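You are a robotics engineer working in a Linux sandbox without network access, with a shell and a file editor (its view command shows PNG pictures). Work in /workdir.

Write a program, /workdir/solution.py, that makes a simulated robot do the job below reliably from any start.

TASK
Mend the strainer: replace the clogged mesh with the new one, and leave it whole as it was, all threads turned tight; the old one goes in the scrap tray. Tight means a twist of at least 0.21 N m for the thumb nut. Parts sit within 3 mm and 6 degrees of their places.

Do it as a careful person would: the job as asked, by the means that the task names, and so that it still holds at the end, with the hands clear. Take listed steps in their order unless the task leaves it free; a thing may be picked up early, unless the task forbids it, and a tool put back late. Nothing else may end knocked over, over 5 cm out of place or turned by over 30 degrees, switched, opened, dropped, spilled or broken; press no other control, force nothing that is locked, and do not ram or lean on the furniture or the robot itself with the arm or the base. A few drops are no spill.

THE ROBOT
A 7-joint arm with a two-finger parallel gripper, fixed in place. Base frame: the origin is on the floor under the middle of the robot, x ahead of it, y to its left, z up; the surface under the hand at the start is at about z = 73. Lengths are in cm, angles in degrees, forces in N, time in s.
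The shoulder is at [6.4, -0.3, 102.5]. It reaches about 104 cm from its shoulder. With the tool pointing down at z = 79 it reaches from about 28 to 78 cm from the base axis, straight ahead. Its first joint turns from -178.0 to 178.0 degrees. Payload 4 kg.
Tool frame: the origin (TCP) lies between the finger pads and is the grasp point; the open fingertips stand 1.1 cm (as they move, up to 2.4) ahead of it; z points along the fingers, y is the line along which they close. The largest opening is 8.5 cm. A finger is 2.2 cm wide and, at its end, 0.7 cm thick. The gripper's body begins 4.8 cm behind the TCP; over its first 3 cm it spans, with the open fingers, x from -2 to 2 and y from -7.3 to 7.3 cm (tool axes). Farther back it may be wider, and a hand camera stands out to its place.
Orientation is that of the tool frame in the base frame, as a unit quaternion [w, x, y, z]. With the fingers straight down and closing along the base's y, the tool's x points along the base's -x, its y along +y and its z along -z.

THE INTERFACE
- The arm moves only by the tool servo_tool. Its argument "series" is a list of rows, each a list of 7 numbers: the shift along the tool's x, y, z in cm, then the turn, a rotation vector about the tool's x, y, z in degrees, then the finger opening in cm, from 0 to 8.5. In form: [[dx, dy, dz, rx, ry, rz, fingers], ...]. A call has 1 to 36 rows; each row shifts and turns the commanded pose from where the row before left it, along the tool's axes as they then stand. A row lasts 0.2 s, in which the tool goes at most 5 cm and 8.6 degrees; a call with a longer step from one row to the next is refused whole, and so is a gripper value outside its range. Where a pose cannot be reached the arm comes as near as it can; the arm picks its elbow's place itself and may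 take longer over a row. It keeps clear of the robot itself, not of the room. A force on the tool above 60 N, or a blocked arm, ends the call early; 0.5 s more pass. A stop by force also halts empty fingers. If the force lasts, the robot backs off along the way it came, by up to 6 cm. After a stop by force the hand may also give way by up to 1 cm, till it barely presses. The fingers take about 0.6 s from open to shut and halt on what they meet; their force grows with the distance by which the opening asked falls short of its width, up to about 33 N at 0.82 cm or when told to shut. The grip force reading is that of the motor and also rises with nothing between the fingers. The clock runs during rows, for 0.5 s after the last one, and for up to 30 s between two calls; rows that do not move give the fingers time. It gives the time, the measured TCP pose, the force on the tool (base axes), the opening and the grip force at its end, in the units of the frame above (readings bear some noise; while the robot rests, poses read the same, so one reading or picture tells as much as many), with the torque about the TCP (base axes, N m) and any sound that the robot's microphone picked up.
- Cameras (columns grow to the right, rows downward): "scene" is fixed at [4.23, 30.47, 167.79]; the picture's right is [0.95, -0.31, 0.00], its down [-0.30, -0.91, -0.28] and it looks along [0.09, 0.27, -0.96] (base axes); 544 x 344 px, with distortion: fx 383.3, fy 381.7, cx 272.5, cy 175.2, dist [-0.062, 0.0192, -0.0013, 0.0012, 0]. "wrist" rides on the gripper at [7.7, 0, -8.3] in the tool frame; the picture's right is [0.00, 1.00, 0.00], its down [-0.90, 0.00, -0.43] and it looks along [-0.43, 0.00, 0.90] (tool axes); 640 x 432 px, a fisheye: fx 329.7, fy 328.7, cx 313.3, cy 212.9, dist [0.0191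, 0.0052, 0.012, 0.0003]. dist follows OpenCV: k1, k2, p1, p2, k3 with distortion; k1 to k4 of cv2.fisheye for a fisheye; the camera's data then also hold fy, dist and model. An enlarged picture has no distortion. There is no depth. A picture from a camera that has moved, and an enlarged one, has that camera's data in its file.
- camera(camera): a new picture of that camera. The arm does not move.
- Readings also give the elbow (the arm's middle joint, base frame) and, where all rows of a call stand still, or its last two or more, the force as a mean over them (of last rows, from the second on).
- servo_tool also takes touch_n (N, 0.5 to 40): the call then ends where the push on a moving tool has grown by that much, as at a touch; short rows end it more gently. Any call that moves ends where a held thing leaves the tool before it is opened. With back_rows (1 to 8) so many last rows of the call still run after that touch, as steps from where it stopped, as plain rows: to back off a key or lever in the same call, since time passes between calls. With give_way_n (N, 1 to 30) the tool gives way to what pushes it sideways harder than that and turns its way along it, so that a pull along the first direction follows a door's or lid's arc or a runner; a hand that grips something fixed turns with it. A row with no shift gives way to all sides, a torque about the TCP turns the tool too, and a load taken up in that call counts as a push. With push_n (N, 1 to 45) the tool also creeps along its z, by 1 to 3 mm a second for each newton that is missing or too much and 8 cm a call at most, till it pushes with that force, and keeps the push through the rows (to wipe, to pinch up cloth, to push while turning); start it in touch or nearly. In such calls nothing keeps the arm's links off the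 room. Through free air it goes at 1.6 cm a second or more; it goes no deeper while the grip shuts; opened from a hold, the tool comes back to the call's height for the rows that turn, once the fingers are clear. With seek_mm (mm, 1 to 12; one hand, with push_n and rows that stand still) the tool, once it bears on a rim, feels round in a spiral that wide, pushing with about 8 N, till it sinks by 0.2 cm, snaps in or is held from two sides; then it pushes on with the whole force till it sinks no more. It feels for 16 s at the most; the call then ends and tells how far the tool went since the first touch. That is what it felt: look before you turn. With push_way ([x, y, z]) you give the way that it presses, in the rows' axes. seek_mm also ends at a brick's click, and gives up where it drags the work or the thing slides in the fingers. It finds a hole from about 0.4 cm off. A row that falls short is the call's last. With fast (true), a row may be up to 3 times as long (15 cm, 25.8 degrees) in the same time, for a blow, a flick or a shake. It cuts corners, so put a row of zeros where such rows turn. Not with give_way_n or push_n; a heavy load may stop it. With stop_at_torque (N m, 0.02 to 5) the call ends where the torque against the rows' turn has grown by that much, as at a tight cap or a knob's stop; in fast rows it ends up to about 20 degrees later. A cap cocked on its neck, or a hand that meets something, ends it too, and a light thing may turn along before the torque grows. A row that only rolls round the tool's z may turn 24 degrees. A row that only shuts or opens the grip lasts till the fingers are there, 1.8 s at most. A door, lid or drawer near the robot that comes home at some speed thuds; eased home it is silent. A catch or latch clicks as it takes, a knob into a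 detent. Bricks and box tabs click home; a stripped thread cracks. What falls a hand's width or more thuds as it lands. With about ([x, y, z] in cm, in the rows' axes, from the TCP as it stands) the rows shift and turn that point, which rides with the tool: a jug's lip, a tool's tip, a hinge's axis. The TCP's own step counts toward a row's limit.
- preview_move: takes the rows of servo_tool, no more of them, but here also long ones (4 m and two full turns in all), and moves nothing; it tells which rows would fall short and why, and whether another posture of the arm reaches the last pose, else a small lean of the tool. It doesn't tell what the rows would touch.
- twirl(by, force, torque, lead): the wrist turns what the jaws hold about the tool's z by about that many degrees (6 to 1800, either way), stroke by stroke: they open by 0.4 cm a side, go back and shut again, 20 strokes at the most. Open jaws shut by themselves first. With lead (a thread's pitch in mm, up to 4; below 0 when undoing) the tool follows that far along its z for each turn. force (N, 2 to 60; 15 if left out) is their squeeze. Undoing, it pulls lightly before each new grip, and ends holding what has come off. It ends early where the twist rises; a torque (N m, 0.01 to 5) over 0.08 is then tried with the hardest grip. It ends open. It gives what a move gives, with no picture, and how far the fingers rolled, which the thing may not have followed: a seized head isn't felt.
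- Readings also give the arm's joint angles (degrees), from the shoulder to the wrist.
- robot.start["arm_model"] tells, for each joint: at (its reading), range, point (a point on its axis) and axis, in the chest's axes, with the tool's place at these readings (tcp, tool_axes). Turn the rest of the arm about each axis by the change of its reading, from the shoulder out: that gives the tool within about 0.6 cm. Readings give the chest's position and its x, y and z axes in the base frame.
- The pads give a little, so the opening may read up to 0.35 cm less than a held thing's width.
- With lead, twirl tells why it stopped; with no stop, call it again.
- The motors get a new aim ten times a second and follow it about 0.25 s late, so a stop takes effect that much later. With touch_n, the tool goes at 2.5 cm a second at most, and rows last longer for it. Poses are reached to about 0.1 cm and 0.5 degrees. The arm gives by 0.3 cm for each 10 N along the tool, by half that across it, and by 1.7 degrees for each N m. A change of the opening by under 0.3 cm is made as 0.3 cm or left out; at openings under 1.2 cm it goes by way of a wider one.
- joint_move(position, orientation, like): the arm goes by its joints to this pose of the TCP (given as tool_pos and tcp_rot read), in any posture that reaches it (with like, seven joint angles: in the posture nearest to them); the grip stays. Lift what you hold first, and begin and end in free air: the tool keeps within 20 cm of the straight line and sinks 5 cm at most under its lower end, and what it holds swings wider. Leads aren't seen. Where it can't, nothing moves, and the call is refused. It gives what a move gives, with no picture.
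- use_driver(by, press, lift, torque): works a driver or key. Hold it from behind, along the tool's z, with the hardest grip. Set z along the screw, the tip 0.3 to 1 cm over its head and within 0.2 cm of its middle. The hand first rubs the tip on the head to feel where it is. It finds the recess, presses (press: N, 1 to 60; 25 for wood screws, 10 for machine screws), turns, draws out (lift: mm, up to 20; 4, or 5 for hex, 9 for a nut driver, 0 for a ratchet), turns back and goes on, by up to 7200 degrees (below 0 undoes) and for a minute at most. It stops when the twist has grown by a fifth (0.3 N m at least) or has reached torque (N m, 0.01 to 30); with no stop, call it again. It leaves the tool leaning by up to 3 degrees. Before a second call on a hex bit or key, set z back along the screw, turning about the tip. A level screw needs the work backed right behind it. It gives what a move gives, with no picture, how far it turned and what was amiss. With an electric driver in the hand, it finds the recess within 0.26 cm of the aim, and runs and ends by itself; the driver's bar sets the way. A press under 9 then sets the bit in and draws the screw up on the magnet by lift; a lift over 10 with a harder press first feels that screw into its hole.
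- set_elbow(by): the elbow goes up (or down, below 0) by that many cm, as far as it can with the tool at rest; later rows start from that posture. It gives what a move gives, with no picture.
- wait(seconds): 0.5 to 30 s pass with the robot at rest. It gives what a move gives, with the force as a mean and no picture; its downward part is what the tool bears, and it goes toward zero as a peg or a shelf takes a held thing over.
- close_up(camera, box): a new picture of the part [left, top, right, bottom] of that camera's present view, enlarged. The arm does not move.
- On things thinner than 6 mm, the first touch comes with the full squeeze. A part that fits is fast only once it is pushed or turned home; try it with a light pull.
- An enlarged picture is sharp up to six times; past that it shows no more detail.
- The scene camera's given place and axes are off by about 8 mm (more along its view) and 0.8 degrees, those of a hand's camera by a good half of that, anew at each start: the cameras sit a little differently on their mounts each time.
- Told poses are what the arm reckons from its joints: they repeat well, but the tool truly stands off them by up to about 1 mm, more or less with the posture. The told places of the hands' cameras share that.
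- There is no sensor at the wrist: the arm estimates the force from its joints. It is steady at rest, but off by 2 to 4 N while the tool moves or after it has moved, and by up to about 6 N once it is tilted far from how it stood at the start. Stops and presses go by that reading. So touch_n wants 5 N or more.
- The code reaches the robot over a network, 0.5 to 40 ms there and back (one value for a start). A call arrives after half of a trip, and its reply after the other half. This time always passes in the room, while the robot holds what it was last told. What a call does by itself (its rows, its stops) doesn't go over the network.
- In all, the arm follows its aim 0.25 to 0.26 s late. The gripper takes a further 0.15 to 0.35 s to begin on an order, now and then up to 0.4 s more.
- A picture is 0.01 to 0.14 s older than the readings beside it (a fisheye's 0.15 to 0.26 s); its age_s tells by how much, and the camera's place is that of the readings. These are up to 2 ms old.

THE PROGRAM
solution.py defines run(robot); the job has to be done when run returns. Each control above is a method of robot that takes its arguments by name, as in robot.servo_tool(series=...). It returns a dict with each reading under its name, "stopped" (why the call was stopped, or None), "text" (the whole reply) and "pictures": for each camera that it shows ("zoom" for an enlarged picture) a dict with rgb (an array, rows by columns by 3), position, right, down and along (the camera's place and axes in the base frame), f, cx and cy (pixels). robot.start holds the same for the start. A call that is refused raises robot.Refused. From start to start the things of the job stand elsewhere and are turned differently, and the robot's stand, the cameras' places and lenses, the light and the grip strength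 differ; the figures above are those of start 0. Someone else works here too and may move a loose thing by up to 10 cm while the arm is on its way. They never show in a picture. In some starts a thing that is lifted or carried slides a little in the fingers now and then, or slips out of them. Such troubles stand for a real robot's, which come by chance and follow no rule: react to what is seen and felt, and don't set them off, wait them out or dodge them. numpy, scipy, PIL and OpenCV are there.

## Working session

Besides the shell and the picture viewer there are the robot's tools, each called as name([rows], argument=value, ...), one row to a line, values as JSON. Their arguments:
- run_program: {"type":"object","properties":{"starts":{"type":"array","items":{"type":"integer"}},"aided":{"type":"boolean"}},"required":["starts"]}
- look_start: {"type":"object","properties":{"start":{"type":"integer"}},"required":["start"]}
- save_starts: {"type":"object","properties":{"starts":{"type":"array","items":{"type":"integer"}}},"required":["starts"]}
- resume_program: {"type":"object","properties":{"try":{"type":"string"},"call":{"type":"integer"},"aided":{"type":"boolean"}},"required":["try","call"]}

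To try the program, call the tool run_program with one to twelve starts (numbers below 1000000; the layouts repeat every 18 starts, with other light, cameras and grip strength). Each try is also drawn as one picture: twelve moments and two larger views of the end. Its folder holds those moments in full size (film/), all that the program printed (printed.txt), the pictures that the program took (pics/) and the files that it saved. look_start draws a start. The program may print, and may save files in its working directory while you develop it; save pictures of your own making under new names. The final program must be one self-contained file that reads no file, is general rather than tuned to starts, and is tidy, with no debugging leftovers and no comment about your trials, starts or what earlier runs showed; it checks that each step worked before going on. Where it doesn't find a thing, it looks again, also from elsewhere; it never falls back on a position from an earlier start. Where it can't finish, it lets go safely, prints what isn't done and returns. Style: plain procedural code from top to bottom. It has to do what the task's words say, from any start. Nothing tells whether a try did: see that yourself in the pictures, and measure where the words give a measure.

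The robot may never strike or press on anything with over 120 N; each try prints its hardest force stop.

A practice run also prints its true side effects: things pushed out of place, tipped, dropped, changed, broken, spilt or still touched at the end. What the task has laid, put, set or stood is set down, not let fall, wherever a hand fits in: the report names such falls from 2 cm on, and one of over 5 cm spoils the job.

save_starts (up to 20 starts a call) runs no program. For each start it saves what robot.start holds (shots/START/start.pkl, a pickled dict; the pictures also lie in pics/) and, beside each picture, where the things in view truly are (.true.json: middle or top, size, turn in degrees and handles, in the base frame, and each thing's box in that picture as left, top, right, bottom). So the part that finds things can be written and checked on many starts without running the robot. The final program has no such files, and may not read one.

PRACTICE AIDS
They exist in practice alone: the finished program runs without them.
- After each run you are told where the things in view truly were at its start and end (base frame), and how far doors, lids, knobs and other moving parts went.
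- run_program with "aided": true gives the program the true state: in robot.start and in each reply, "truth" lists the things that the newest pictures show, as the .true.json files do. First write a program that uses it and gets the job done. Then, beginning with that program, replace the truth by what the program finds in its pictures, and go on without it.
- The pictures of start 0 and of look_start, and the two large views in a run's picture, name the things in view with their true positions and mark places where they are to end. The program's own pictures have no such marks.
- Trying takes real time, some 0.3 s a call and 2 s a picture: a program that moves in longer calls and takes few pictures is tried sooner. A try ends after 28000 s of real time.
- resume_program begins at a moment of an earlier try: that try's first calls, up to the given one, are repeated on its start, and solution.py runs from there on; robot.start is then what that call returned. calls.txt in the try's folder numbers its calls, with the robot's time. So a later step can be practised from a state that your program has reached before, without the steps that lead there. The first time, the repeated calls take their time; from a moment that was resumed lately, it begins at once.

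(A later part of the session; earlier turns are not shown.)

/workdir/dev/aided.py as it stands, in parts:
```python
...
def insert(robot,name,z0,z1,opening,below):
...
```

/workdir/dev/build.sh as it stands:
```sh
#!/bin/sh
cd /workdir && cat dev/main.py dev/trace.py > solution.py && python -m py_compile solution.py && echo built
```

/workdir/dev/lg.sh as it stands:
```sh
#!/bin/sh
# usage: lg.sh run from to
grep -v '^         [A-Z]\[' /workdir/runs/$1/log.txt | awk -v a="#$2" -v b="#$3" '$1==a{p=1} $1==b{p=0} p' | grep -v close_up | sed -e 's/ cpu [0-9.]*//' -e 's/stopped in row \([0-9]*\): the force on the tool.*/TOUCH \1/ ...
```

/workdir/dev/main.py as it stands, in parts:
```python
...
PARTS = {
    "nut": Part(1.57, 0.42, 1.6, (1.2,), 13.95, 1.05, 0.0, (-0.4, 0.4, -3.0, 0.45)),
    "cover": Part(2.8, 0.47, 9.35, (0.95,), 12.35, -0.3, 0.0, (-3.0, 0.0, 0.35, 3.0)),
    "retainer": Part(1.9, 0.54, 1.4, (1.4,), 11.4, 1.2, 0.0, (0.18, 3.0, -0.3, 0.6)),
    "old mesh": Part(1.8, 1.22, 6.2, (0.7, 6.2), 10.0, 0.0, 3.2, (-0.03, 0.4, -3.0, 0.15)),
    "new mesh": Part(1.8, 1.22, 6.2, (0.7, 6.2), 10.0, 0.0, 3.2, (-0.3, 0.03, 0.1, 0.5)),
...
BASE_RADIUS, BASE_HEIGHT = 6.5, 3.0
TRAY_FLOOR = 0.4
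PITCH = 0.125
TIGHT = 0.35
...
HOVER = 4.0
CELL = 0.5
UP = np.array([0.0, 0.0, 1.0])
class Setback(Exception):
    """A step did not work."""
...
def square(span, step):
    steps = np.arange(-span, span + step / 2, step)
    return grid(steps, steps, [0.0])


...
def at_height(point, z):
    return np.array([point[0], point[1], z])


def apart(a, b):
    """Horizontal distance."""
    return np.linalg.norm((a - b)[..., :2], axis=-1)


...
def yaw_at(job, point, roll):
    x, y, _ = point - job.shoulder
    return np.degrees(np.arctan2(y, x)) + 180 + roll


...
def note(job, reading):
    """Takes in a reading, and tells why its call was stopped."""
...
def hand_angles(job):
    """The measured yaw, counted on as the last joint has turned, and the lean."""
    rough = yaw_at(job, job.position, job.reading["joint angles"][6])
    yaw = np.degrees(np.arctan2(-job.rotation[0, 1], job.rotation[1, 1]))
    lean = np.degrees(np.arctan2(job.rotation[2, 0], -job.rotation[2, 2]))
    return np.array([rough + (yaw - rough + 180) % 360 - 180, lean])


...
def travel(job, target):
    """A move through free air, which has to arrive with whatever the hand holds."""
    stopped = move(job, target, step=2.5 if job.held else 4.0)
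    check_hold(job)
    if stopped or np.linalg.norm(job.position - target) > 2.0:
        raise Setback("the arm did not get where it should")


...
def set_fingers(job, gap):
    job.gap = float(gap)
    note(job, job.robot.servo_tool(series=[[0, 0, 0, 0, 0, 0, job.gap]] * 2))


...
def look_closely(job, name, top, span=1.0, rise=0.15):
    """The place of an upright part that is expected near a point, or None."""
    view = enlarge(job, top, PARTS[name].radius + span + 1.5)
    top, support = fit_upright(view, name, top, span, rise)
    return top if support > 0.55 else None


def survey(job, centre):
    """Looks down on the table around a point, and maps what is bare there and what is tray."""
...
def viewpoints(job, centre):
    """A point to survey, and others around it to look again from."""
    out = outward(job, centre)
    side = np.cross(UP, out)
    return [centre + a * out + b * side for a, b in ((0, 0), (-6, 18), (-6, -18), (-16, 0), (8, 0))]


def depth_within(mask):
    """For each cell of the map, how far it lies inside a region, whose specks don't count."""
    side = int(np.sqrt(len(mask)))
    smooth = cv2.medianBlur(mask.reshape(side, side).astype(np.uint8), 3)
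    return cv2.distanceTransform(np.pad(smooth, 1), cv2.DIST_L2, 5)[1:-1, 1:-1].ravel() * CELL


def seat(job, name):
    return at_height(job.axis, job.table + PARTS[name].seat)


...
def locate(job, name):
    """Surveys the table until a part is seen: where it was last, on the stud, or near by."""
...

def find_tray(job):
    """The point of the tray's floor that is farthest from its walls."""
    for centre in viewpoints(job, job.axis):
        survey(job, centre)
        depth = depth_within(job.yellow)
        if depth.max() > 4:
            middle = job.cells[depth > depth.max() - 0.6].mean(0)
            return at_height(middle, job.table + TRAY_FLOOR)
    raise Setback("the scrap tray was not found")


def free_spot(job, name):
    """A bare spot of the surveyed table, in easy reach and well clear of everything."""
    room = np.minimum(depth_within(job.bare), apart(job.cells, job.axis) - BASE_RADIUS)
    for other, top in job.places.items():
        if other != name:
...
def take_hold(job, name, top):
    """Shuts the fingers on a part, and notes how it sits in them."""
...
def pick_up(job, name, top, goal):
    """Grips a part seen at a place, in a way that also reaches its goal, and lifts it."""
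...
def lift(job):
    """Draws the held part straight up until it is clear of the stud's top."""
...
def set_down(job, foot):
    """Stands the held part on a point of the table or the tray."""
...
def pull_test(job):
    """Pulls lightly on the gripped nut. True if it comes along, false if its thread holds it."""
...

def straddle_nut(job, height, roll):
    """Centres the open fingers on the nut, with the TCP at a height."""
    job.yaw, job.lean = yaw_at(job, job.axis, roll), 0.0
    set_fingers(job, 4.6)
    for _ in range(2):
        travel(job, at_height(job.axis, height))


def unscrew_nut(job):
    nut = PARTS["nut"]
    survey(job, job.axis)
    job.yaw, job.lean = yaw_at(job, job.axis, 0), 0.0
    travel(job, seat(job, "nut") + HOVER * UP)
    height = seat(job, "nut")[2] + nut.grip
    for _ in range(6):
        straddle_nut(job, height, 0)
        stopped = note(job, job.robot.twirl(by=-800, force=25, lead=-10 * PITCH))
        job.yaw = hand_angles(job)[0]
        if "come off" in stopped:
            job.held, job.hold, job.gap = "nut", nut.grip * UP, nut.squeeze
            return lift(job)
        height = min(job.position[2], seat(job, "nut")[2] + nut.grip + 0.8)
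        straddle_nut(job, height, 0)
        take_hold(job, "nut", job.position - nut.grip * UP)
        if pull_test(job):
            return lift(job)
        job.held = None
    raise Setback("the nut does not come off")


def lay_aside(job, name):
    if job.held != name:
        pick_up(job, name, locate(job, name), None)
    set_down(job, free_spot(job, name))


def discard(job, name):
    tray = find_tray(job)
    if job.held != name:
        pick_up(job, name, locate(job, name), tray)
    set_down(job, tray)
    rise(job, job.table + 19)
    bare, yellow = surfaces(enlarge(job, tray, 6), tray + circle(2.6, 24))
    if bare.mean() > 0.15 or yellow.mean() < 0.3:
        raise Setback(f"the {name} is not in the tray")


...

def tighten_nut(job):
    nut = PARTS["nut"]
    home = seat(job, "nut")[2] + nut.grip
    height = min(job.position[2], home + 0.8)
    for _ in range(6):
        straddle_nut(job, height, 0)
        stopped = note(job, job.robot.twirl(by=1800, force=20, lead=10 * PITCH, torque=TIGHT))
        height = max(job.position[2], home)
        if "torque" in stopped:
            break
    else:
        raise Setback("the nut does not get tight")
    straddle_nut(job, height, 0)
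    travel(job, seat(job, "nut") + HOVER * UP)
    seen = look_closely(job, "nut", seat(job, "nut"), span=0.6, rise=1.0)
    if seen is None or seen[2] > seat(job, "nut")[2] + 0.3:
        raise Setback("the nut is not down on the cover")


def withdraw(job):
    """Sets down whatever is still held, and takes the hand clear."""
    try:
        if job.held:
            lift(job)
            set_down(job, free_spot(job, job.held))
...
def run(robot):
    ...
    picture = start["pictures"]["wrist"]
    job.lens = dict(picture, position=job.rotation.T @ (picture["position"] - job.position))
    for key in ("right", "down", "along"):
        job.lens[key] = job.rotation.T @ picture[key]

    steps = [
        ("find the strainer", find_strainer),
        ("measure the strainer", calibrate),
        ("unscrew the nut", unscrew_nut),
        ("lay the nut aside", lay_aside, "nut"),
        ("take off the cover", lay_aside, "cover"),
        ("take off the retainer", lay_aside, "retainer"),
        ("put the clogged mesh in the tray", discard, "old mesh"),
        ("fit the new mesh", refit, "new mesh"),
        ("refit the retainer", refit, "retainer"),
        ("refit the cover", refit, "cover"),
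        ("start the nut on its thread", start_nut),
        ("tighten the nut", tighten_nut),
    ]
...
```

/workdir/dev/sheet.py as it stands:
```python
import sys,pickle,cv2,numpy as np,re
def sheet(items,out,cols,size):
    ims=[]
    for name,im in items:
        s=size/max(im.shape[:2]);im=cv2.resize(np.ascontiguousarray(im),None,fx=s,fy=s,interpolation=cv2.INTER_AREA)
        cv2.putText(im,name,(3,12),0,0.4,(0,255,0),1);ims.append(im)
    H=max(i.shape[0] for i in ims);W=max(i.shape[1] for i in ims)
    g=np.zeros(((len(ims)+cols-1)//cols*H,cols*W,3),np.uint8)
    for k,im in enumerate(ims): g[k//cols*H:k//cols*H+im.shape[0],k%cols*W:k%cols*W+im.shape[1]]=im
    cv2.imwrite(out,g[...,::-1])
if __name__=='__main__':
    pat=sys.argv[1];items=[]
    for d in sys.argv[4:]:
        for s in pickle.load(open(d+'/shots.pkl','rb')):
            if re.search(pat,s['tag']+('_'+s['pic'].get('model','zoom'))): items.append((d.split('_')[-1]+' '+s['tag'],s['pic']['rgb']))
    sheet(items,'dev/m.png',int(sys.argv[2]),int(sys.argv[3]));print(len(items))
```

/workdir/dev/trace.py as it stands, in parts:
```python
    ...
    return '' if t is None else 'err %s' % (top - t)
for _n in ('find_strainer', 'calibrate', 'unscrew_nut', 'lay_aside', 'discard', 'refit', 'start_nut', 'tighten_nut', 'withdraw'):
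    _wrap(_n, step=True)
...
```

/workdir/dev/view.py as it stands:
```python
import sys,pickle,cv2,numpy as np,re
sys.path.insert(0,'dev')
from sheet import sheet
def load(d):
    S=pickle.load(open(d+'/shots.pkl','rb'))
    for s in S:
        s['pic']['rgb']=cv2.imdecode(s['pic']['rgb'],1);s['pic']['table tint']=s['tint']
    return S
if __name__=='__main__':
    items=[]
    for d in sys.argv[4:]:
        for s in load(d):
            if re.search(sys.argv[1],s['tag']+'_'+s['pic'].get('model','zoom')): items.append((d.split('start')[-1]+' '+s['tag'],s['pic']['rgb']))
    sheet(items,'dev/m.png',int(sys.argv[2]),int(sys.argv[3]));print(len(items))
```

View /workdir/dev/m.png

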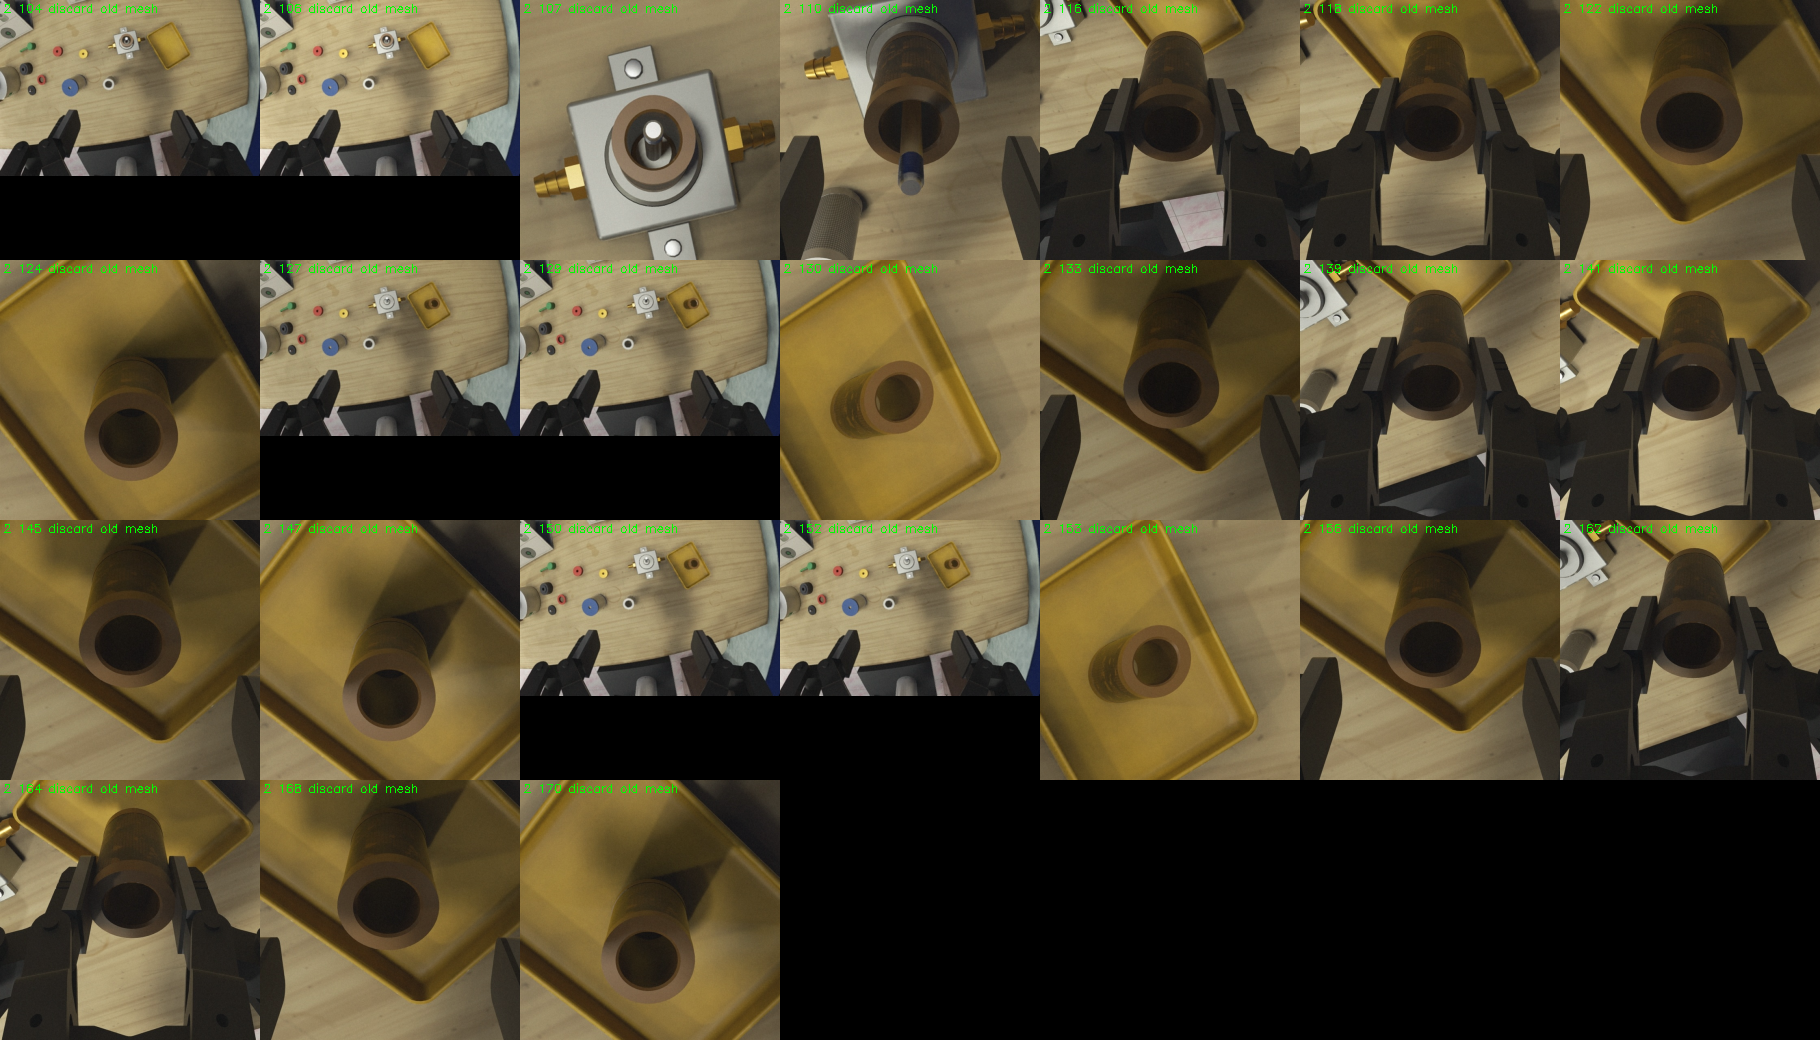

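```bash
cd /workdir && cat > dev/ed.py <<'E'
import re
P='/workdir/dev/main.py'
def sub(old,new,path=P):
    s=open(path).read();assert s.count(old)==1,(s.count(old),old)
    open(path,'w').write(s.replace(old,new))
def func(name,new,path=P):
    s=open(path).read()
    m=re.search(r'^def %s\(.*?(?=^\S|\Z)'%name+'',s[s.index('def %s('%name):],re.S|re.M) if 0 else None
    a=s.index('\ndef %s('%name)+1
    m=re.search(r'\n\n\n(?=\S)',s[a:]);b=a+m.end() if m else len(s)
    new=new.strip('\n')
    open(path,'w').write(s[:a]+(new+('\n\n\n' if m else '\n') if new else '')+s[b:])
E
python - <<'E'
import sys;sys.path.insert(0,'dev')
from ed import *
sub("TRAY_FLOOR = 0.4","TRAY_SIZE, TRAY_FLOOR = np.array([11.0, 14.0]), 0.4")
func('depth_within','''
def as_image(cells):
    """The values of a square map's cells, in rows and columns."""
    return cells.reshape(int(np.sqrt(len(cells))), -1)


def depth_within(mask):
    """For each cell of the map, how far it lies inside a region, whose specks don't count."""
    smooth = cv2.medianBlur(as_image(mask).astype(np.uint8), 3)
    return cv2.distanceTransform(np.pad(smooth, 1), cv2.DIST_L2, 5)[1:-1, 1:-1].ravel() * CELL
''')
func('find_tray','''
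def find_tray(job):
    """The middle of the tray's floor: where its outline holds the most yellow and the least table."""
    for centre in viewpoints(job, job.axis):
        survey(job, centre)
        evidence, fits = as_image(job.yellow * 1.0 - job.bare), []
        for angle in range(0, 180, 6):
            turned = Rotation.from_euler("z", angle, degrees=True).apply(square(9, CELL))
            inside = (np.abs(turned[:, :2]) < TRAY_SIZE / 2).all(1)
            fits.append(cv2.filter2D(evidence, -1, as_image(inside / inside.sum())).ravel())
        fit = np.max(fits, 0)
        if fit.max() > 0.5:
            return at_height(job.cells[fit > fit.max() - 0.02].mean(0), job.table + TRAY_FLOOR)
    raise Setback("the scrap tray was not found")
''')
func('discard','''
def discard(job, name):
    tray = find_tray(job)
    if job.held != name:
        pick_up(job, name, locate(job, name), tray)
    set_down(job, tray)
    if apart(find_tray(job), job.places[name]) > 3:
        raise Setback(f"the {name} is not in the tray")
''')
func('unscrew_nut','''
def unscrew_nut(job, top):
    """Turns the nut off its thread, and lifts it."""
    nut = PARTS["nut"]
    job.yaw, job.lean = yaw_at(job, job.axis, 0), 0.0
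    travel(job, seat(job, "nut") + (HOVER + 1) * UP)
    lowest = seat(job, "nut")[2] + nut.grip
    height = np.clip(top[2] + nut.grip - 0.3, lowest, lowest + 0.8)
    for _ in range(6):
        straddle_nut(job, height)
        stopped = note(job, job.robot.twirl(by=-800, force=25, lead=-10 * PITCH))
        job.yaw = hand_angles(job)[0]
        if "come off" in stopped:
            job.held, job.hold, job.gap = "nut", nut.grip * UP, nut.squeeze
            return lift(job)
        height = min(job.position[2], lowest + 0.8)
        straddle_nut(job, height)
        take_hold(job, "nut", job.position - nut.grip * UP)
        if pull_test(job):
            return lift(job)
        job.held = None
    raise Setback("the nut does not come off")
''')
func('straddle_nut','''
def straddle_nut(job, height):
    """Centres the open fingers on the nut, with the TCP at a height."""
    job.yaw, job.lean = yaw_at(job, job.axis, 0), 0.0
    set_fingers(job, 4.6)
    for _ in range(2):
        travel(job, at_height(job.axis, height))
''')
func('lay_aside','''
def lay_aside(job, name):
    if job.held != name:
        top = locate(job, name)
        if name == "nut" and apart(top, job.axis) < 1:
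            unscrew_nut(job, top)
        else:
            pick_up(job, name, top, None)
    set_down(job, free_spot(job, name))
''')
func('tighten_nut','''
def tighten_nut(job):
    """Runs the nut down, then tries its twist slowly and sees that it sits on the cover."""
    top, grip = seat(job, "nut"), PARTS["nut"].grip
    height = min(job.position[2], top[2] + grip + 0.8)
    for _ in range(6):
        straddle_nut(job, height)
        stopped = note(job, job.robot.twirl(by=1800, force=20, lead=10 * PITCH, torque=TIGHT))
        height = max(job.position[2], top[2] + grip)
        if "torque" in stopped:
            break
    straddle_nut(job, height)
    take_hold(job, "nut", top)
    job.held = None
    rows = [[0, 0, 0, 0, 0, 0.6, job.gap]] * 36
    stopped = note(job, job.robot.servo_tool(series=rows, stop_at_torque=TIGHT))
    set_fingers(job, 5.0)
    if "torque" not in stopped and "twist" not in stopped:
        raise Setback("the nut is not tight")
    travel(job, top + HOVER * UP)
    seen = look_closely(job, "nut", top, span=0.6, rise=1.0)
    if seen is None or seen[2] > top[2] + 0.35:
        raise Setback("the nut is not down on the cover")
''')
sub('''        ("unscrew the nut", unscrew_nut),
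        ("lay the nut aside", lay_aside, "nut"),
''','''        ("take off the nut", lay_aside, "nut"),
''')
sub("'calibrate', 'unscrew_nut', ","'calibrate', ",'/workdir/dev/trace.py')
E
dev/build.sh
```

```text
built
```

run_program(starts=[1,4,5,6,8,9,10,11,13,14,16,17], aided=true)

```text
start 1: the program ran to its end; ended at 792 s after 240 calls; force stops 0; side effects: none; picture: runs/012_start1/film.png
truly, at the start (base frame, cm): new mesh middle [52.6, 59.8, 76.1], turned 152.0 degrees; mesh retainer middle [52.4, 42.5, 83.7], turned -45.0 degrees; strainer cover middle [52.4, 42.5, 80.7], turned -45.0 degrees; thumb nut middle [52.4, 42.5, 86.1], turned -45.0 degrees; clogged mesh middle [52.4, 42.5, 79.9], turned -45.0 degrees; scrap top [54.8, 26.2, 73.4], turned -58.0 degrees
truly, at the end (base frame, cm): new mesh middle [52.4, 42.5, 79.9], turned 126.0 degrees; strainer cover middle [52.4, 42.6, 80.7], turned -42.0 degrees; thumb nut middle [52.4, 42.5, 86.1], turned -18.0 degrees; clogged mesh middle [55.0, 26.1, 76.5], turned -60.0 degrees; scrap top [54.8, 26.2, 73.4], turned -58.0 degrees; scrap tray middle [54.8, 26.2, 74.1], turned -58.0 degrees; leaflet middle [67.1, 67.4, 86.3], turned -43.0 degrees; neck seal middle [23.4, 65.1, 73.6], turned -45.0 degrees
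The strainer is mended.
calls 240

start 4: the program ran to its end; ended at 430 s after 242 calls; force stops 0; side effects: none; picture: runs/012_start4/film.png
truly, at the start (base frame, cm): new mesh middle [38.8, 48.7, 76.1], turned 16.0 degrees; mesh retainer middle [52.4, 42.5, 83.7], turned -45.0 degrees; strainer cover middle [52.4, 42.5, 80.7], turned -45.0 degrees; thumb nut middle [52.4, 42.5, 86.1], turned -45.0 degrees; clogged mesh middle [52.4, 42.5, 79.9], turned -45.0 degrees; scrap top [62.3, 24.4, 73.4], turned -78.0 degrees; neck seal middle [23.4, 65.1, 73.6], turned -45.0 degrees
truly, at the end (base frame, cm): new mesh middle [38.8, 48.7, 76.1], turned 16.0 degrees; mesh retainer middle [52.4, 42.5, 83.7], turned -45.0 degrees; thumb nut middle [38.0, 37.0, 73.8], turned 37.0 degrees; clogged mesh middle [52.4, 42.5, 79.9], turned -45.0 degrees; scrap top [62.3, 24.4, 73.4], turned -78.0 degrees; leaflet middle [68.5, 57.8, 86.3], turned -40.0 degrees; scrap tray middle [62.3, 24.4, 74.1], turned -78.0 degrees
Stopped: the cover was not found. Not done: take off the cover, take off the retainer, put the clogged mesh in the tray, fit the new mesh, refit the retainer, refit the cover, start the nut on its thread, tighten the nut.
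calls 242 heard thud #79; the cover slipped out of the fingers #80; the cover was not found #102; the cover was not found #125; the cover was not found #150; the cover was not found #173; the cover was not found #195; the cover was not found #219; the cover was not found #242

start 5: the program ran to its end; ended at 814 s after 251 calls; force stops 0; side effects: none; picture: runs/012_start5/film.png
truly, at the start (base frame, cm): new mesh middle [68.3, -15.7, 76.1], turned 34.0 degrees; strainer cover middle [62.1, -7.0, 80.7], turned -90.0 degrees; thumb nut middle [62.1, -7.0, 86.1], turned -90.0 degrees; clogged mesh middle [62.1, -7.0, 79.9], turned -90.0 degrees; scrap top [63.6, -30.6, 73.4], turned -93.0 degrees
truly, at the end (base frame, cm): new mesh middle [62.2, -6.9, 79.9], turned 69.0 degrees; strainer cover middle [62.1, -6.9, 80.7], turned -90.0 degrees; thumb nut middle [62.1, -7.0, 86.1], turned 75.0 degrees; clogged mesh middle [63.7, -30.7, 76.5], turned -111.0 degrees; scrap top [63.6, -30.6, 73.4], turned -93.0 degrees; leaflet middle [86.8, -16.3, 86.3], turned -97.0 degrees; scrap tray middle [63.6, -30.6, 74.1], turned -93.0 degrees; neck seal middle [57.6, 29.5, 73.6], turned -90.0 degrees
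The strainer is mended.
calls 251 the nut is not tight #238

start 6: the program ran to its end; ended at 772 s after 241 calls; force stops 0; side effects: none; picture: runs/012_start6/film.png
truly, at the start (base frame, cm): new mesh middle [48.4, 55.6, 76.1], turned 163.0 degrees; strainer cover middle [52.4, 42.5, 80.7], turned -45.0 degrees; thumb nut middle [52.4, 42.5, 86.1], turned -45.0 degrees; clogged mesh middle [52.4, 42.5, 79.9], turned -45.0 degrees; scrap top [64.5, 23.6, 73.4], turned -65.0 degrees
truly, at the end (base frame, cm): new mesh middle [52.3, 42.5, 79.9], turned 121.0 degrees; strainer cover middle [52.4, 42.4, 80.7], turned -45.0 degrees; thumb nut middle [52.4, 42.5, 86.1], turned 92.0 degrees; clogged mesh middle [64.9, 23.7, 76.5], turned -66.0 degrees; scrap top [64.5, 23.6, 73.4], turned -64.0 degrees; leaflet middle [77.0, 54.6, 86.3], turned -53.0 degrees; scrap tray middle [64.5, 23.6, 74.1], turned -64.0 degrees; neck seal middle [23.4, 65.1, 73.6], turned -45.0 degrees
The strainer is mended.
calls 241

start 8: the program ran to its end; ended at 814 s after 273 calls; force stops 0; side effects: none; picture: runs/012_start8/film.png
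truly, at the start (base frame, cm): new mesh middle [67.4, -25.7, 76.1], turned -158.0 degrees; strainer cover middle [62.1, -7.0, 80.7], turned -90.0 degrees; thumb nut middle [62.1, -7.0, 86.1], turned -90.0 degrees; clogged mesh middle [62.1, -7.0, 79.9], turned -90.0 degrees; scrap top [62.2, 12.8, 73.4], turned -128.0 degrees
truly, at the end (base frame, cm): new mesh middle [62.2, -6.9, 79.9], turned -112.0 degrees; strainer cover middle [62.1, -7.0, 80.7], turned -90.0 degrees; thumb nut middle [62.1, -7.0, 86.1], turned -170.0 degrees; clogged mesh middle [62.2, 13.4, 76.5], turned -60.0 degrees; scrap top [62.3, 12.8, 73.4], turned -128.0 degrees; leaflet middle [85.8, -16.3, 86.3], turned -92.0 degrees; scrap tray middle [62.3, 12.8, 74.1], turned -128.0 degrees; neck seal middle [57.6, 29.5, 73.6], turned -90.0 degrees
The strainer is mended.
calls 273 the old mesh slipped out of the fingers #122; the nut slipped out of the fingers #227

start 9: the program ran to its end; ended at 830 s after 269 calls; force stops 0; side effects: none; picture: runs/012_start9/film.png
truly, at the start (base frame, cm): new mesh middle [12.7, -62.7, 76.1], turned -162.0 degrees; strainer cover middle [28.3, -59.5, 80.7], turned -135.0 degrees; thumb nut middle [28.3, -59.5, 86.1], turned -135.0 degrees; clogged mesh middle [28.3, -59.5, 79.9], turned -135.0 degrees; scrap top [16.4, -76.5, 73.4], turned -131.0 degrees
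truly, at the end (base frame, cm): new mesh middle [28.4, -59.5, 79.9], turned -106.0 degrees; strainer cover middle [28.4, -59.5, 80.7], turned -139.0 degrees; thumb nut middle [28.3, -59.5, 86.1], turned -25.0 degrees; clogged mesh middle [16.4, -77.4, 76.5], turned -153.0 degrees; scrap top [16.4, -76.5, 73.4], turned -131.0 degrees; leaflet middle [36.9, -84.7, 86.3], turned -134.0 degrees; scrap tray middle [16.4, -76.5, 74.1], turned -131.0 degrees; neck seal middle [51.0, -30.5, 73.6], turned -135.0 degrees
The strainer is mended.
calls 269 the cover does not stand where it was put #90

start 10: the program ran to its end; ended at 775 s after 236 calls; force stops 0; side effects: none; picture: runs/012_start10/film.png
truly, at the start (base frame, cm): new mesh middle [74.1, -9.7, 76.1], turned -147.0 degrees; mesh retainer middle [67.1, -7.0, 83.7], turned -90.0 degrees; strainer cover middle [67.1, -7.0, 80.7], turned -90.0 degrees; thumb nut middle [67.1, -7.0, 86.1], turned -90.0 degrees; clogged mesh middle [67.1, -7.0, 79.9], turned -90.0 degrees; scrap top [58.0, 8.3, 73.4], turned -96.0 degrees; scrap tray middle [58.0, 8.3, 74.1], turned -96.0 degrees
truly, at the end (base frame, cm): new mesh middle [67.1, -7.0, 79.9], turned -101.0 degrees; mesh retainer middle [67.2, -7.0, 83.7], turned -89.0 degrees; strainer cover middle [67.1, -7.0, 80.7], turned -90.0 degrees; thumb nut middle [67.1, -7.0, 86.1], turned -46.0 degrees; clogged mesh middle [58.3, 8.5, 76.5], turned -74.0 degrees; scrap top [58.0, 8.3, 73.4], turned -96.0 degrees; scrap tray middle [58.0, 8.3, 74.1], turned -96.0 degrees; leaflet middle [91.6, 3.3, 86.3], turned -82.0 degrees; neck seal middle [62.6, 29.5, 73.6], turned -90.0 degrees
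The strainer is mended.
calls 236

start 11: the program ran to its end; ended at 840 s after 265 calls; force stops 0; side effects: none; picture: runs/012_start11/film.png
truly, at the start (base frame, cm): new mesh middle [30.0, 49.9, 76.1], turned -180.0 degrees; mesh retainer middle [55.9, 39.0, 83.7], turned -45.0 degrees; strainer cover middle [55.9, 39.0, 80.7], turned -45.0 degrees; thumb nut middle [55.9, 39.0, 86.1], turned -45.0 degrees; clogged mesh middle [55.9, 39.0, 79.9], turned -45.0 degrees; scrap top [69.0, 20.9, 73.4], turned -52.0 degrees
truly, at the end (base frame, cm): new mesh middle [55.9, 39.0, 79.9], turned 80.0 degrees; strainer cover middle [55.9, 39.0, 80.7], turned -46.0 degrees; thumb nut middle [55.9, 39.0, 86.1], turned 92.0 degrees; clogged mesh middle [69.3, 20.7, 76.5], turned -65.0 degrees; scrap top [69.0, 20.9, 73.4], turned -52.0 degrees; leaflet middle [77.7, 53.0, 86.3], turned -57.0 degrees; scrap tray middle [69.0, 20.9, 74.1], turned -52.0 degrees; neck seal middle [26.9, 61.6, 73.6], turned -45.0 degrees
The strainer is mended.
calls 265 the retainer is no longer where it was seen #162; the nut is not tight #252

start 13: the program ran to its end; ended at 801 s after 242 calls; force stops 0; side effects: none; picture: runs/012_start13/film.png
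truly, at the start (base frame, cm): new mesh middle [71.5, -7.0, 76.1], turned -18.0 degrees; strainer cover middle [62.1, -12.0, 80.7], turned -90.0 degrees; thumb nut middle [62.1, -12.0, 86.1], turned -90.0 degrees; clogged mesh middle [62.1, -12.0, 79.9], turned -90.0 degrees; scrap top [65.7, -25.1, 73.4], turned -65.0 degrees; neck seal middle [57.6, 24.5, 73.6], turned -90.0 degrees; valve ball middle [54.6, 32.0, 74.3], turned -90.0 degrees; ball rest middle [54.6, 32.0, 73.4], turned 90.0 degrees; screw collar middle [64.1, 30.5, 74.8], turned 90.0 degrees
truly, at the end (base frame, cm): new mesh middle [62.1, -12.0, 79.9], turned -39.0 degrees; strainer cover middle [62.0, -12.0, 80.7], turned -90.0 degrees; thumb nut middle [62.1, -12.0, 86.1], turned 77.0 degrees; clogged mesh middle [66.1, -25.1, 76.5], turned -100.0 degrees; scrap top [65.7, -25.1, 73.4], turned -65.0 degrees; scrap tray middle [65.7, -25.1, 74.1], turned -65.0 degrees; leaflet middle [88.7, -13.1, 86.3], turned -97.0 degrees; neck seal middle [57.6, 24.5, 73.6], turned -90.0 degrees
The strainer is mended.
calls 242

start 14: the program ran to its end; ended at 788 s after 243 calls; force stops 0; side effects: none; picture: runs/012_start14/film.png
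truly, at the start (base frame, cm): new mesh middle [16.6, -45.1, 76.1], turned -84.0 degrees; strainer cover middle [28.3, -59.5, 80.7], turned -135.0 degrees; thumb nut middle [28.3, -59.5, 86.1], turned -135.0 degrees; clogged mesh middle [28.3, -59.5, 79.9], turned -135.0 degrees; scrap top [19.1, -76.6, 73.4], turned -146.0 degrees
truly, at the end (base frame, cm): new mesh middle [28.3, -59.5, 79.9], turned -91.0 degrees; strainer cover middle [28.3, -59.5, 80.7], turned -135.0 degrees; thumb nut middle [28.3, -59.5, 86.1], turned 52.0 degrees; clogged mesh middle [18.9, -76.8, 76.5], turned -146.0 degrees; scrap top [19.1, -76.6, 73.4], turned -146.0 degrees; scrap tray middle [19.1, -76.6, 74.1], turned -146.0 degrees; leaflet middle [45.0, -81.6, 86.3], turned -129.0 degrees; neck seal middle [51.0, -30.5, 73.6], turned -135.0 degrees
The strainer is mended.
calls 243

start 16: the program ran to its end; ended at 418 s after 341 calls; force stops 0; side effects: none; picture: runs/012_start16/film.png
truly, at the start (base frame, cm): new mesh middle [64.4, 4.1, 76.1], turned 119.0 degrees; strainer cover middle [57.1, -7.0, 80.7], turned -90.0 degrees; thumb nut middle [57.1, -7.0, 86.1], turned -90.0 degrees; clogged mesh middle [57.1, -7.0, 79.9], turned -90.0 degrees; scrap top [60.0, -21.3, 73.4], turned -114.0 degrees; neck seal middle [52.6, 29.5, 73.6], turned -90.0 degrees; valve ball middle [49.6, 37.0, 74.3], turned -90.0 degrees; ball rest middle [49.6, 37.0, 73.4], turned 90.0 degrees; screw collar middle [59.1, 35.5, 74.8], turned 90.0 degrees; pump head middle [67.1, 32.7, 74.3], turned -180.0 degrees
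truly, at the end (base frame, cm): new mesh middle [64.4, 4.1, 76.1], turned 119.0 degrees; strainer cover middle [57.1, -7.0, 80.7], turned -90.0 degrees; thumb nut middle [34.8, 13.8, 74.6], turned -40.0 degrees; clogged mesh middle [57.1, -7.0, 79.9], turned -90.0 degrees; scrap top [60.0, -21.3, 73.4], turned -114.0 degrees; scrap tray middle [60.0, -21.3, 74.1], turned -114.0 degrees; leaflet middle [83.2, -15.4, 86.3], turned -84.0 degrees
Stopped: the nut was not found. Not done: take off the nut, take off the cover, take off the retainer, put the clogged mesh in the tray, fit the new mesh, refit the retainer, refit the cover, start the nut on its thread, tighten the nut.
calls 341 heard thud #58; the nut slipped out of the fingers #59; the nut was not found #101; the nut was not found #141; the nut was not found #181; the nut was not found #221; the nut was not found #261; the nut was not found #301; the nut was not found #341

start 17: the program ran to its end; ended at 772 s after 243 calls; force stops 0; side effects: none; picture: runs/012_start17/film.png
truly, at the start (base frame, cm): new mesh middle [34.0, 56.4, 76.1], turned 27.0 degrees; mesh retainer middle [52.4, 42.5, 83.7], turned -45.0 degrees; strainer cover middle [52.4, 42.5, 80.7], turned -45.0 degrees; thumb nut middle [52.4, 42.5, 86.1], turned -45.0 degrees; clogged mesh middle [52.4, 42.5, 79.9], turned -45.0 degrees; scrap top [56.5, 27.3, 73.4], turned -59.0 degrees; scrap tray middle [56.5, 27.3, 74.1], turned -59.0 degrees
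truly, at the end (base frame, cm): new mesh middle [52.4, 42.4, 79.9], turned -57.0 degrees; strainer cover middle [52.5, 42.5, 80.7], turned -39.0 degrees; thumb nut middle [52.4, 42.5, 86.1], turned 89.0 degrees; clogged mesh middle [57.0, 27.3, 76.5], turned -45.0 degrees; scrap top [56.5, 27.3, 73.4], turned -59.0 degrees; leaflet middle [62.7, 64.2, 86.3], turned -39.0 degrees; scrap tray middle [56.5, 27.3, 74.1], turned -59.0 degrees; neck seal middle [23.4, 65.1, 73.6], turned -45.0 degrees
The strainer is mended.
calls 243
```

```bash
cd /workdir && cat > dev/lt.sh <<'E'
#!/bin/sh
# like lg.sh, with the truth lines
awk -v a="#$2" -v b="#$3" '$1==a{p=1} $1==b{p=0} p' /workdir/runs/$1/log.txt | grep -v close_up | sed -e 's/ cpu [0-9.]*//' -e 's/stopped in row \([0-9]*\): the force on the tool.*/TOUCH \1/' -e 's/ T\[.*//' | cut -c1-220
E
chmod +x dev/lt.sh; dev/lt.sh 012_start4 75 85; echo; dev/lt.sh 012_start16 53 64; echo;  dev/lt.sh 012_start8 118 124; echo; dev/lt.sh 012_start8 224 229; echo; dev/lt.sh 012_start9 83 96; python dev/view.py '^(8[0-9]|9[0-9]) .*fisheye' 2 640 runs/012_start4; cp dev/m.png dev/m1.png;  python dev/view.py '^(6[0-9]) .*' 3 480 runs/012_start16
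```

```text
  #75 servo {'n': 3} t 327.4 [52.45, 42.47, 88.59] F [0.2, -0.8, 0.4] tz -0.05 gap 7.83 0.0 q7 -1.9  
  #76 servo {'touch_n': 7, 'n': 30} t 333.9 [52.39, 42.53, 84.93] F [-0.4, -0.4, 1.0] tz -0.02 gap 7.83 0.1 q7 -1.6  
  #77 servo {'n': 2} t 335.8 [52.4, 42.53, 84.97] F [-0.6, 0.1, 0.8] tz -0.04 gap 5.59 34.6 q7 -1.6  
  #78 servo {'n': 14} t 339.1 [52.38, 42.52, 96.83] F [0.4, 0.4, -1.0] tz 0.02 gap 5.59 34.6 q7 -1.6  
         N[38.1,37.1,73.8]/37.0/0 C[52.4,42.5,92.6]/-45.0/0 R[52.4,42.5,83.7]/-45.0/0 O[52.4,42.5,79.9]/-45.0/0 M[38.8,48.7,76.1]/16.0/0
   > free_spot [45.41 28.51 73.01]
   > choose_turn cover roll 0 lean 0
  #79 servo {'n': 9} t 341.2 [45.38, 28.5, 96.68] F [1.6, 0.2, 0.9] tz 0.21 gap 3.4 2.8 q7 -1.7 stopped in row 9: the held thing left the tool; the commanded pose is now t {'heard': 'thud'}
         N[38.0,37.0,73.8]/37.0/0 C[20.0,37.4,78.4]/125.0/110 R[52.4,42.5,83.7]/-45.0/0 O[52.4,42.5,79.9]/-45.0/0 M[38.8,48.7,76.1]/16.0/0
  #80 wait {'seconds': 2} t 343.7 [45.38, 28.5, 96.68] F [1.0, 0.2, 0.9] tz 0.22 gap 0.0 28.0 q7 -1.6  
         N[38.0,37.0,73.8]/37.0/0 C[16.5,43.1,75.8]/-104.0/90 R[52.4,42.5,83.7]/-45.0/0 O[52.4,42.5,79.9]/-45.0/0 M[38.8,48.7,76.1]/16.0/0
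!!!!! setback the cover slipped out of the fingers
===== lay_aside cover
  #81 servo {'n': 7} t 345.6 [45.06, 35.75, 110.99] F [2.2, 0.1, 0.9] tz 0.01 gap 8.53 0.0 q7 -2.0  
  #82 camera {}
   > likely_places cover []
   > fit_part cover top [44.85 27.74 82.35] axis [-0. -0.  1.] sup 0.19 col 0.00 err [ 28.35 -15.36   1.88]
   > fit_part cover top [52.34 42.54 85.59] axis [-0. -0.  1.] sup 0.34 col 0.00 err [35.84 -0.56  5.12]

  #53 servo {'n': 33} t 289.4 [57.02, -6.99, 88.86] F [0.5, 1.3, 1.5] tz -0.13 gap 4.72 0.1 q7 -0.3  
  #54 servo {'n': 3} t 290.6 [57.14, -6.93, 88.78] F [0.9, 0.9, 1.3] tz -0.32 gap 4.72 0.0 q7 -0.8  
  #55 servo {'n': 2} t 291.9 [57.14, -6.98, 88.78] F [1.2, 2.1, 1.9] tz -0.27 gap 3.16 33.5 q7 -0.8  
  #56 servo {'n': 7} t 293.8 [57.15, -6.98, 89.16] F [1.9, 0.7, -0.6] tz -0.12 gap 3.16 34.2 q7 -0.8  
         N[57.1,-7.0,87.3]/-32.0/0 C[57.1,-7.0,80.7]/-90.0/0 R[57.1,-7.0,83.7]/-90.0/0 O[57.1,-7.0,79.9]/-90.0/0 M[64.4,4.1,76.1]/119.0/0
   > pull_test True
  #57 servo {'n': 4} t 295.1 [57.14, -6.96, 90.48] F [2.2, 1.7, 0.1] tz -0.17 gap 3.16 33.6 q7 -0.8  
         N[57.1,-7.0,88.6]/-32.0/0 C[57.1,-7.0,80.7]/-90.0/0 R[57.1,-7.0,83.7]/-90.0/0 O[57.1,-7.0,79.9]/-90.0/0 M[64.4,4.1,76.1]/119.0/0
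   > free_spot [51.61  7.53 73.01]
   > choose_turn nut roll 0 lean 0
  #58 servo {'n': 9} t 296.4 [53.68, 1.84, 90.36] F [-0.8, 1.7, -0.2] tz -0.12 gap 0.0 24.9 q7 -2.0 stopped in row 5: the held thing left the tool; the commanded pose is now t {'heard': 'thud'}
         N[50.2,1.0,74.6]/-40.0/90 C[57.1,-7.0,80.7]/-90.0/0 R[57.1,-7.0,83.7]/-90.0/0 O[57.1,-7.0,79.9]/-90.0/0 M[64.4,4.1,76.1]/119.0/0
  #59 wait {'seconds': 2} t 298.9 [53.68, 1.85, 90.37] F [0.5, 1.6, 0.9] tz -0.08 gap 0.0 25.4 q7 -1.9  
         N[35.0,13.6,74.6]/-40.0/90 C[57.1,-7.0,80.7]/-90.0/0 R[57.1,-7.0,83.7]/-90.0/0 O[57.1,-7.0,79.9]/-90.0/0 M[64.4,4.1,76.1]/119.0/0
!!!!! setback the nut slipped out of the fingers
===== lay_aside nut
  #60 servo {'n': 4} t 300.2 [53.68, 1.85, 92.01] F [1.7, 1.4, 0.6] tz -0.18 gap 0.0 25.0 q7 3.8  
         N[34.8,13.8,74.6]/-40.0/90 C[57.1,-7.0,80.7]/-90.0/0 R[57.1,-7.0,83.7]/-90.0/0 O[57.1,-7.0,79.9]/-90.0/0 M[64.4,4.1,76.1]/119.0/0
  #61 servo {'n': 6} t 301.9 [53.73, 1.86, 97.05] F [-0.9, 1.7, -0.4] tz -0.29 gap 8.52 0.1 q7 -13.9  
  #62 servo {'n': 7} t 303.8 [47.19, -5.68, 110.9] F [-0.4, 1.4, 0.9] tz -0.37 gap 8.52 0.0 q7 0.5  
  #63 camera {}
   > likely_places nut [[65.4, 5.8], [52.4, -6.7], [64.2, 3.1], [56.9, -11.9]]

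  #118 servo {'n': 3} t 389.3 [61.89, -6.95, 85.85] F [0.1, 1.0, -0.2] tz 0.07 gap 6.05 0.1 q7 1.6  
  #119 servo {'touch_n': 7, 'n': 27} t 395.2 [61.92, -6.96, 82.59] F [-0.4, 1.5, 0.2] tz 0.21 gap 6.05 0.1 q7 0.9  
  #120 servo {'n': 2} t 396.7 [61.91, -6.96, 82.62] F [-2.4, 2.2, 0.2] tz 0.15 gap 3.53 16.4 q7 1.1  
  #121 servo {'n': 14} t 398.3 [61.96, -6.97, 88.32] F [-1.0, 0.2, -1.3] tz -0.16 gap 3.2 0.0 q7 0.8 stopped in row 7: the held thing left the tool; the commanded pose is now t 
         N[47.8,-12.5,73.8]/-72.0/0 C[56.7,-21.5,77.7]/-106.0/0 R[49.2,1.5,73.7]/-80.0/0 O[62.1,-7.0,79.9]/-76.0/0 M[67.4,-25.7,76.1]/-158.0/0
  #122 wait {'seconds': 2} t 400.8 [61.94, -6.98, 88.34] F [-1.1, 2.3, 0.2] tz -0.16 gap 3.24 0.0 q7 0.8  
!!!!! setback the old mesh slipped out of the fingers
===== discard old mesh
  #123 servo {'n': 3} t 401.9 [61.93, -6.96, 91.83] F [1.2, 1.3, 0.3] tz 0.0 gap 3.24 0.1 q7 0.9  

  #224 servo {'touch_n': 7, 'n': 18} t 578.4 [47.66, -12.38, 75.55] F [-2.4, 1.0, -0.1] tz 0.2 gap 5.53 0.1 q7 7.1  
  #225 servo {'n': 2} t 580.2 [47.66, -12.38, 75.54] F [-1.7, 0.8, 0.8] tz 0.2 gap 3.17 44.6 q7 6.8  
         N[47.8,-12.4,73.8]/-72.0/0 C[62.1,-7.0,80.7]/-90.0/0 O[62.2,13.4,76.5]/-60.0/0 M[62.2,-6.9,79.9]/-112.0/0
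  #226 servo {'n': 17} t 582.6 [47.74, -12.44, 85.11] F [-1.7, -0.1, -1.7] tz -0.22 gap 2.09 0.0 q7 5.5 stopped in row 10: the held thing left the tool; the commanded pose is now  
         N[47.8,-16.8,73.8]/66.0/180 C[62.1,-7.0,80.7]/-90.0/0 O[62.2,13.4,76.5]/-60.0/0 M[62.2,-6.9,79.9]/-112.0/0
  #227 wait {'seconds': 2} t 585.1 [47.73, -12.44, 85.09] F [-1.6, -0.5, -1.3] tz -0.23 gap 0.0 36.3 q7 5.4  
!!!!! setback the nut slipped out of the fingers
===== start_nut
  #228 servo {'n': 4} t 586.4 [47.71, -12.41, 91.84] F [-1.2, 1.6, -1.0] tz -0.11 gap 0.0 36.2 q7 4.3  

   > fit_part cover top [ 15.42 -50.89  95.66] axis [ 0.   -0.02  1.  ] sup 0.93 col 1.00 err [ 0.02  0.01 -0.12]
   > measure_hold hold [-0.05  0.01  1.02] lean 0.0
  #84 servo {'n': 6} t 349.9 [15.42, -50.99, 87.38] F [-1.1, 1.5, -1.4] tz -0.03 gap 5.64 33.9 q7 12.4  
         N[28.4,-44.0,73.8]/-150.0/0 C[15.4,-50.9,81.8]/-145.0/1 O[28.3,-59.5,79.9]/-135.0/0 M[12.7,-62.7,76.1]/-162.0/0
   > fit_part cover top [ 15.37 -50.93  86.34] axis [ 0.   -0.03  1.  ] sup 0.95 col 1.00 err [-0.03 -0.03 -0.13]
   > measure_hold hold [-0.07  0.04  1.04] lean 0.0
  #86 servo {'touch_n': 6, 'n': 36} t 357.7 [15.42, -51.0, 83.29] F [-0.3, 1.5, 3.5] tz 0.07 gap 5.64 33.6 q7 13.9  
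         N[28.4,-44.0,73.8]/-150.0/0 C[15.4,-50.9,77.7]/-145.0/1 O[28.3,-59.5,79.9]/-135.0/0 M[12.7,-62.7,76.1]/-162.0/0
  #87 servo {'touch_n': 6, 'n': 5} t 359.0 [15.43, -51.0, 83.3] F [-0.3, 0.8, 0.7] tz -0.02 gap 5.64 33.5 q7 13.9 TOUCH 4
  #88 servo {'n': 2} t 360.5 [15.44, -51.0, 83.3] F [0.0, 0.3, 0.3] tz -0.01 gap 7.85 0.0 q7 13.9  
         N[28.4,-44.0,73.8]/-150.0/0 C[16.8,-50.6,77.9]/-146.0/5 O[28.3,-59.5,79.9]/-135.0/0 M[12.7,-62.7,76.1]/-162.0/0
  #89 servo {'n': 3} t 361.7 [15.41, -51.0, 87.29] F [-1.0, -0.1, -1.3] tz -0.12 gap 7.85 0.0 q7 12.8  
         N[28.4,-44.0,73.8]/-150.0/0 C[17.2,-50.6,77.7]/-146.0/0 O[28.3,-59.5,79.9]/-135.0/0 M[12.7,-62.7,76.1]/-162.0/0
   > fit_part cover top [ 16.36 -50.31  82.39] axis [0. 0. 1.] sup 0.31 col 0.67 err [-0.84  0.29  0.02]
!!!!! setback the cover does not stand where it was put
===== lay_aside cover
  #91 servo {'n': 4} t 363.1 [15.42, -51.0, 91.92] F [-0.1, 0.3, 0.1] tz -0.19 gap 7.85 0.0 q7 11.6  
  #92 servo {'n': 5} t 364.6 [15.42, -50.97, 96.91] F [-1.2, 0.2, -0.6] tz -0.1 gap 8.52 0.2 q7 22.5  
  #93 servo {'n': 7} t 366.6 [24.9, -50.16, 110.93] F [-2.1, 0.1, -0.2] tz -0.02 gap 8.52 0.0 q7 6.5  
  #94 camera {}
         N[28.4,-44.0,73.8]/-150.0/0 C[17.2,-50.6,77.7]/-146.0/0 R[28.3,-59.5,83.7]/-135.0/0 O[28.3,-59.5,79.9]/-135.0/0 M[12.7,-62.7,76.1]/-162.0/0
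   > likely_places cover [[17.4, -50.7]]
   > fit_part cover top [ 16.15 -50.47  81.89] axis [ 0. -0.  1.] sup 0.04 col 0.75 err [-1.05  0.13 -0.49]
5
7
```

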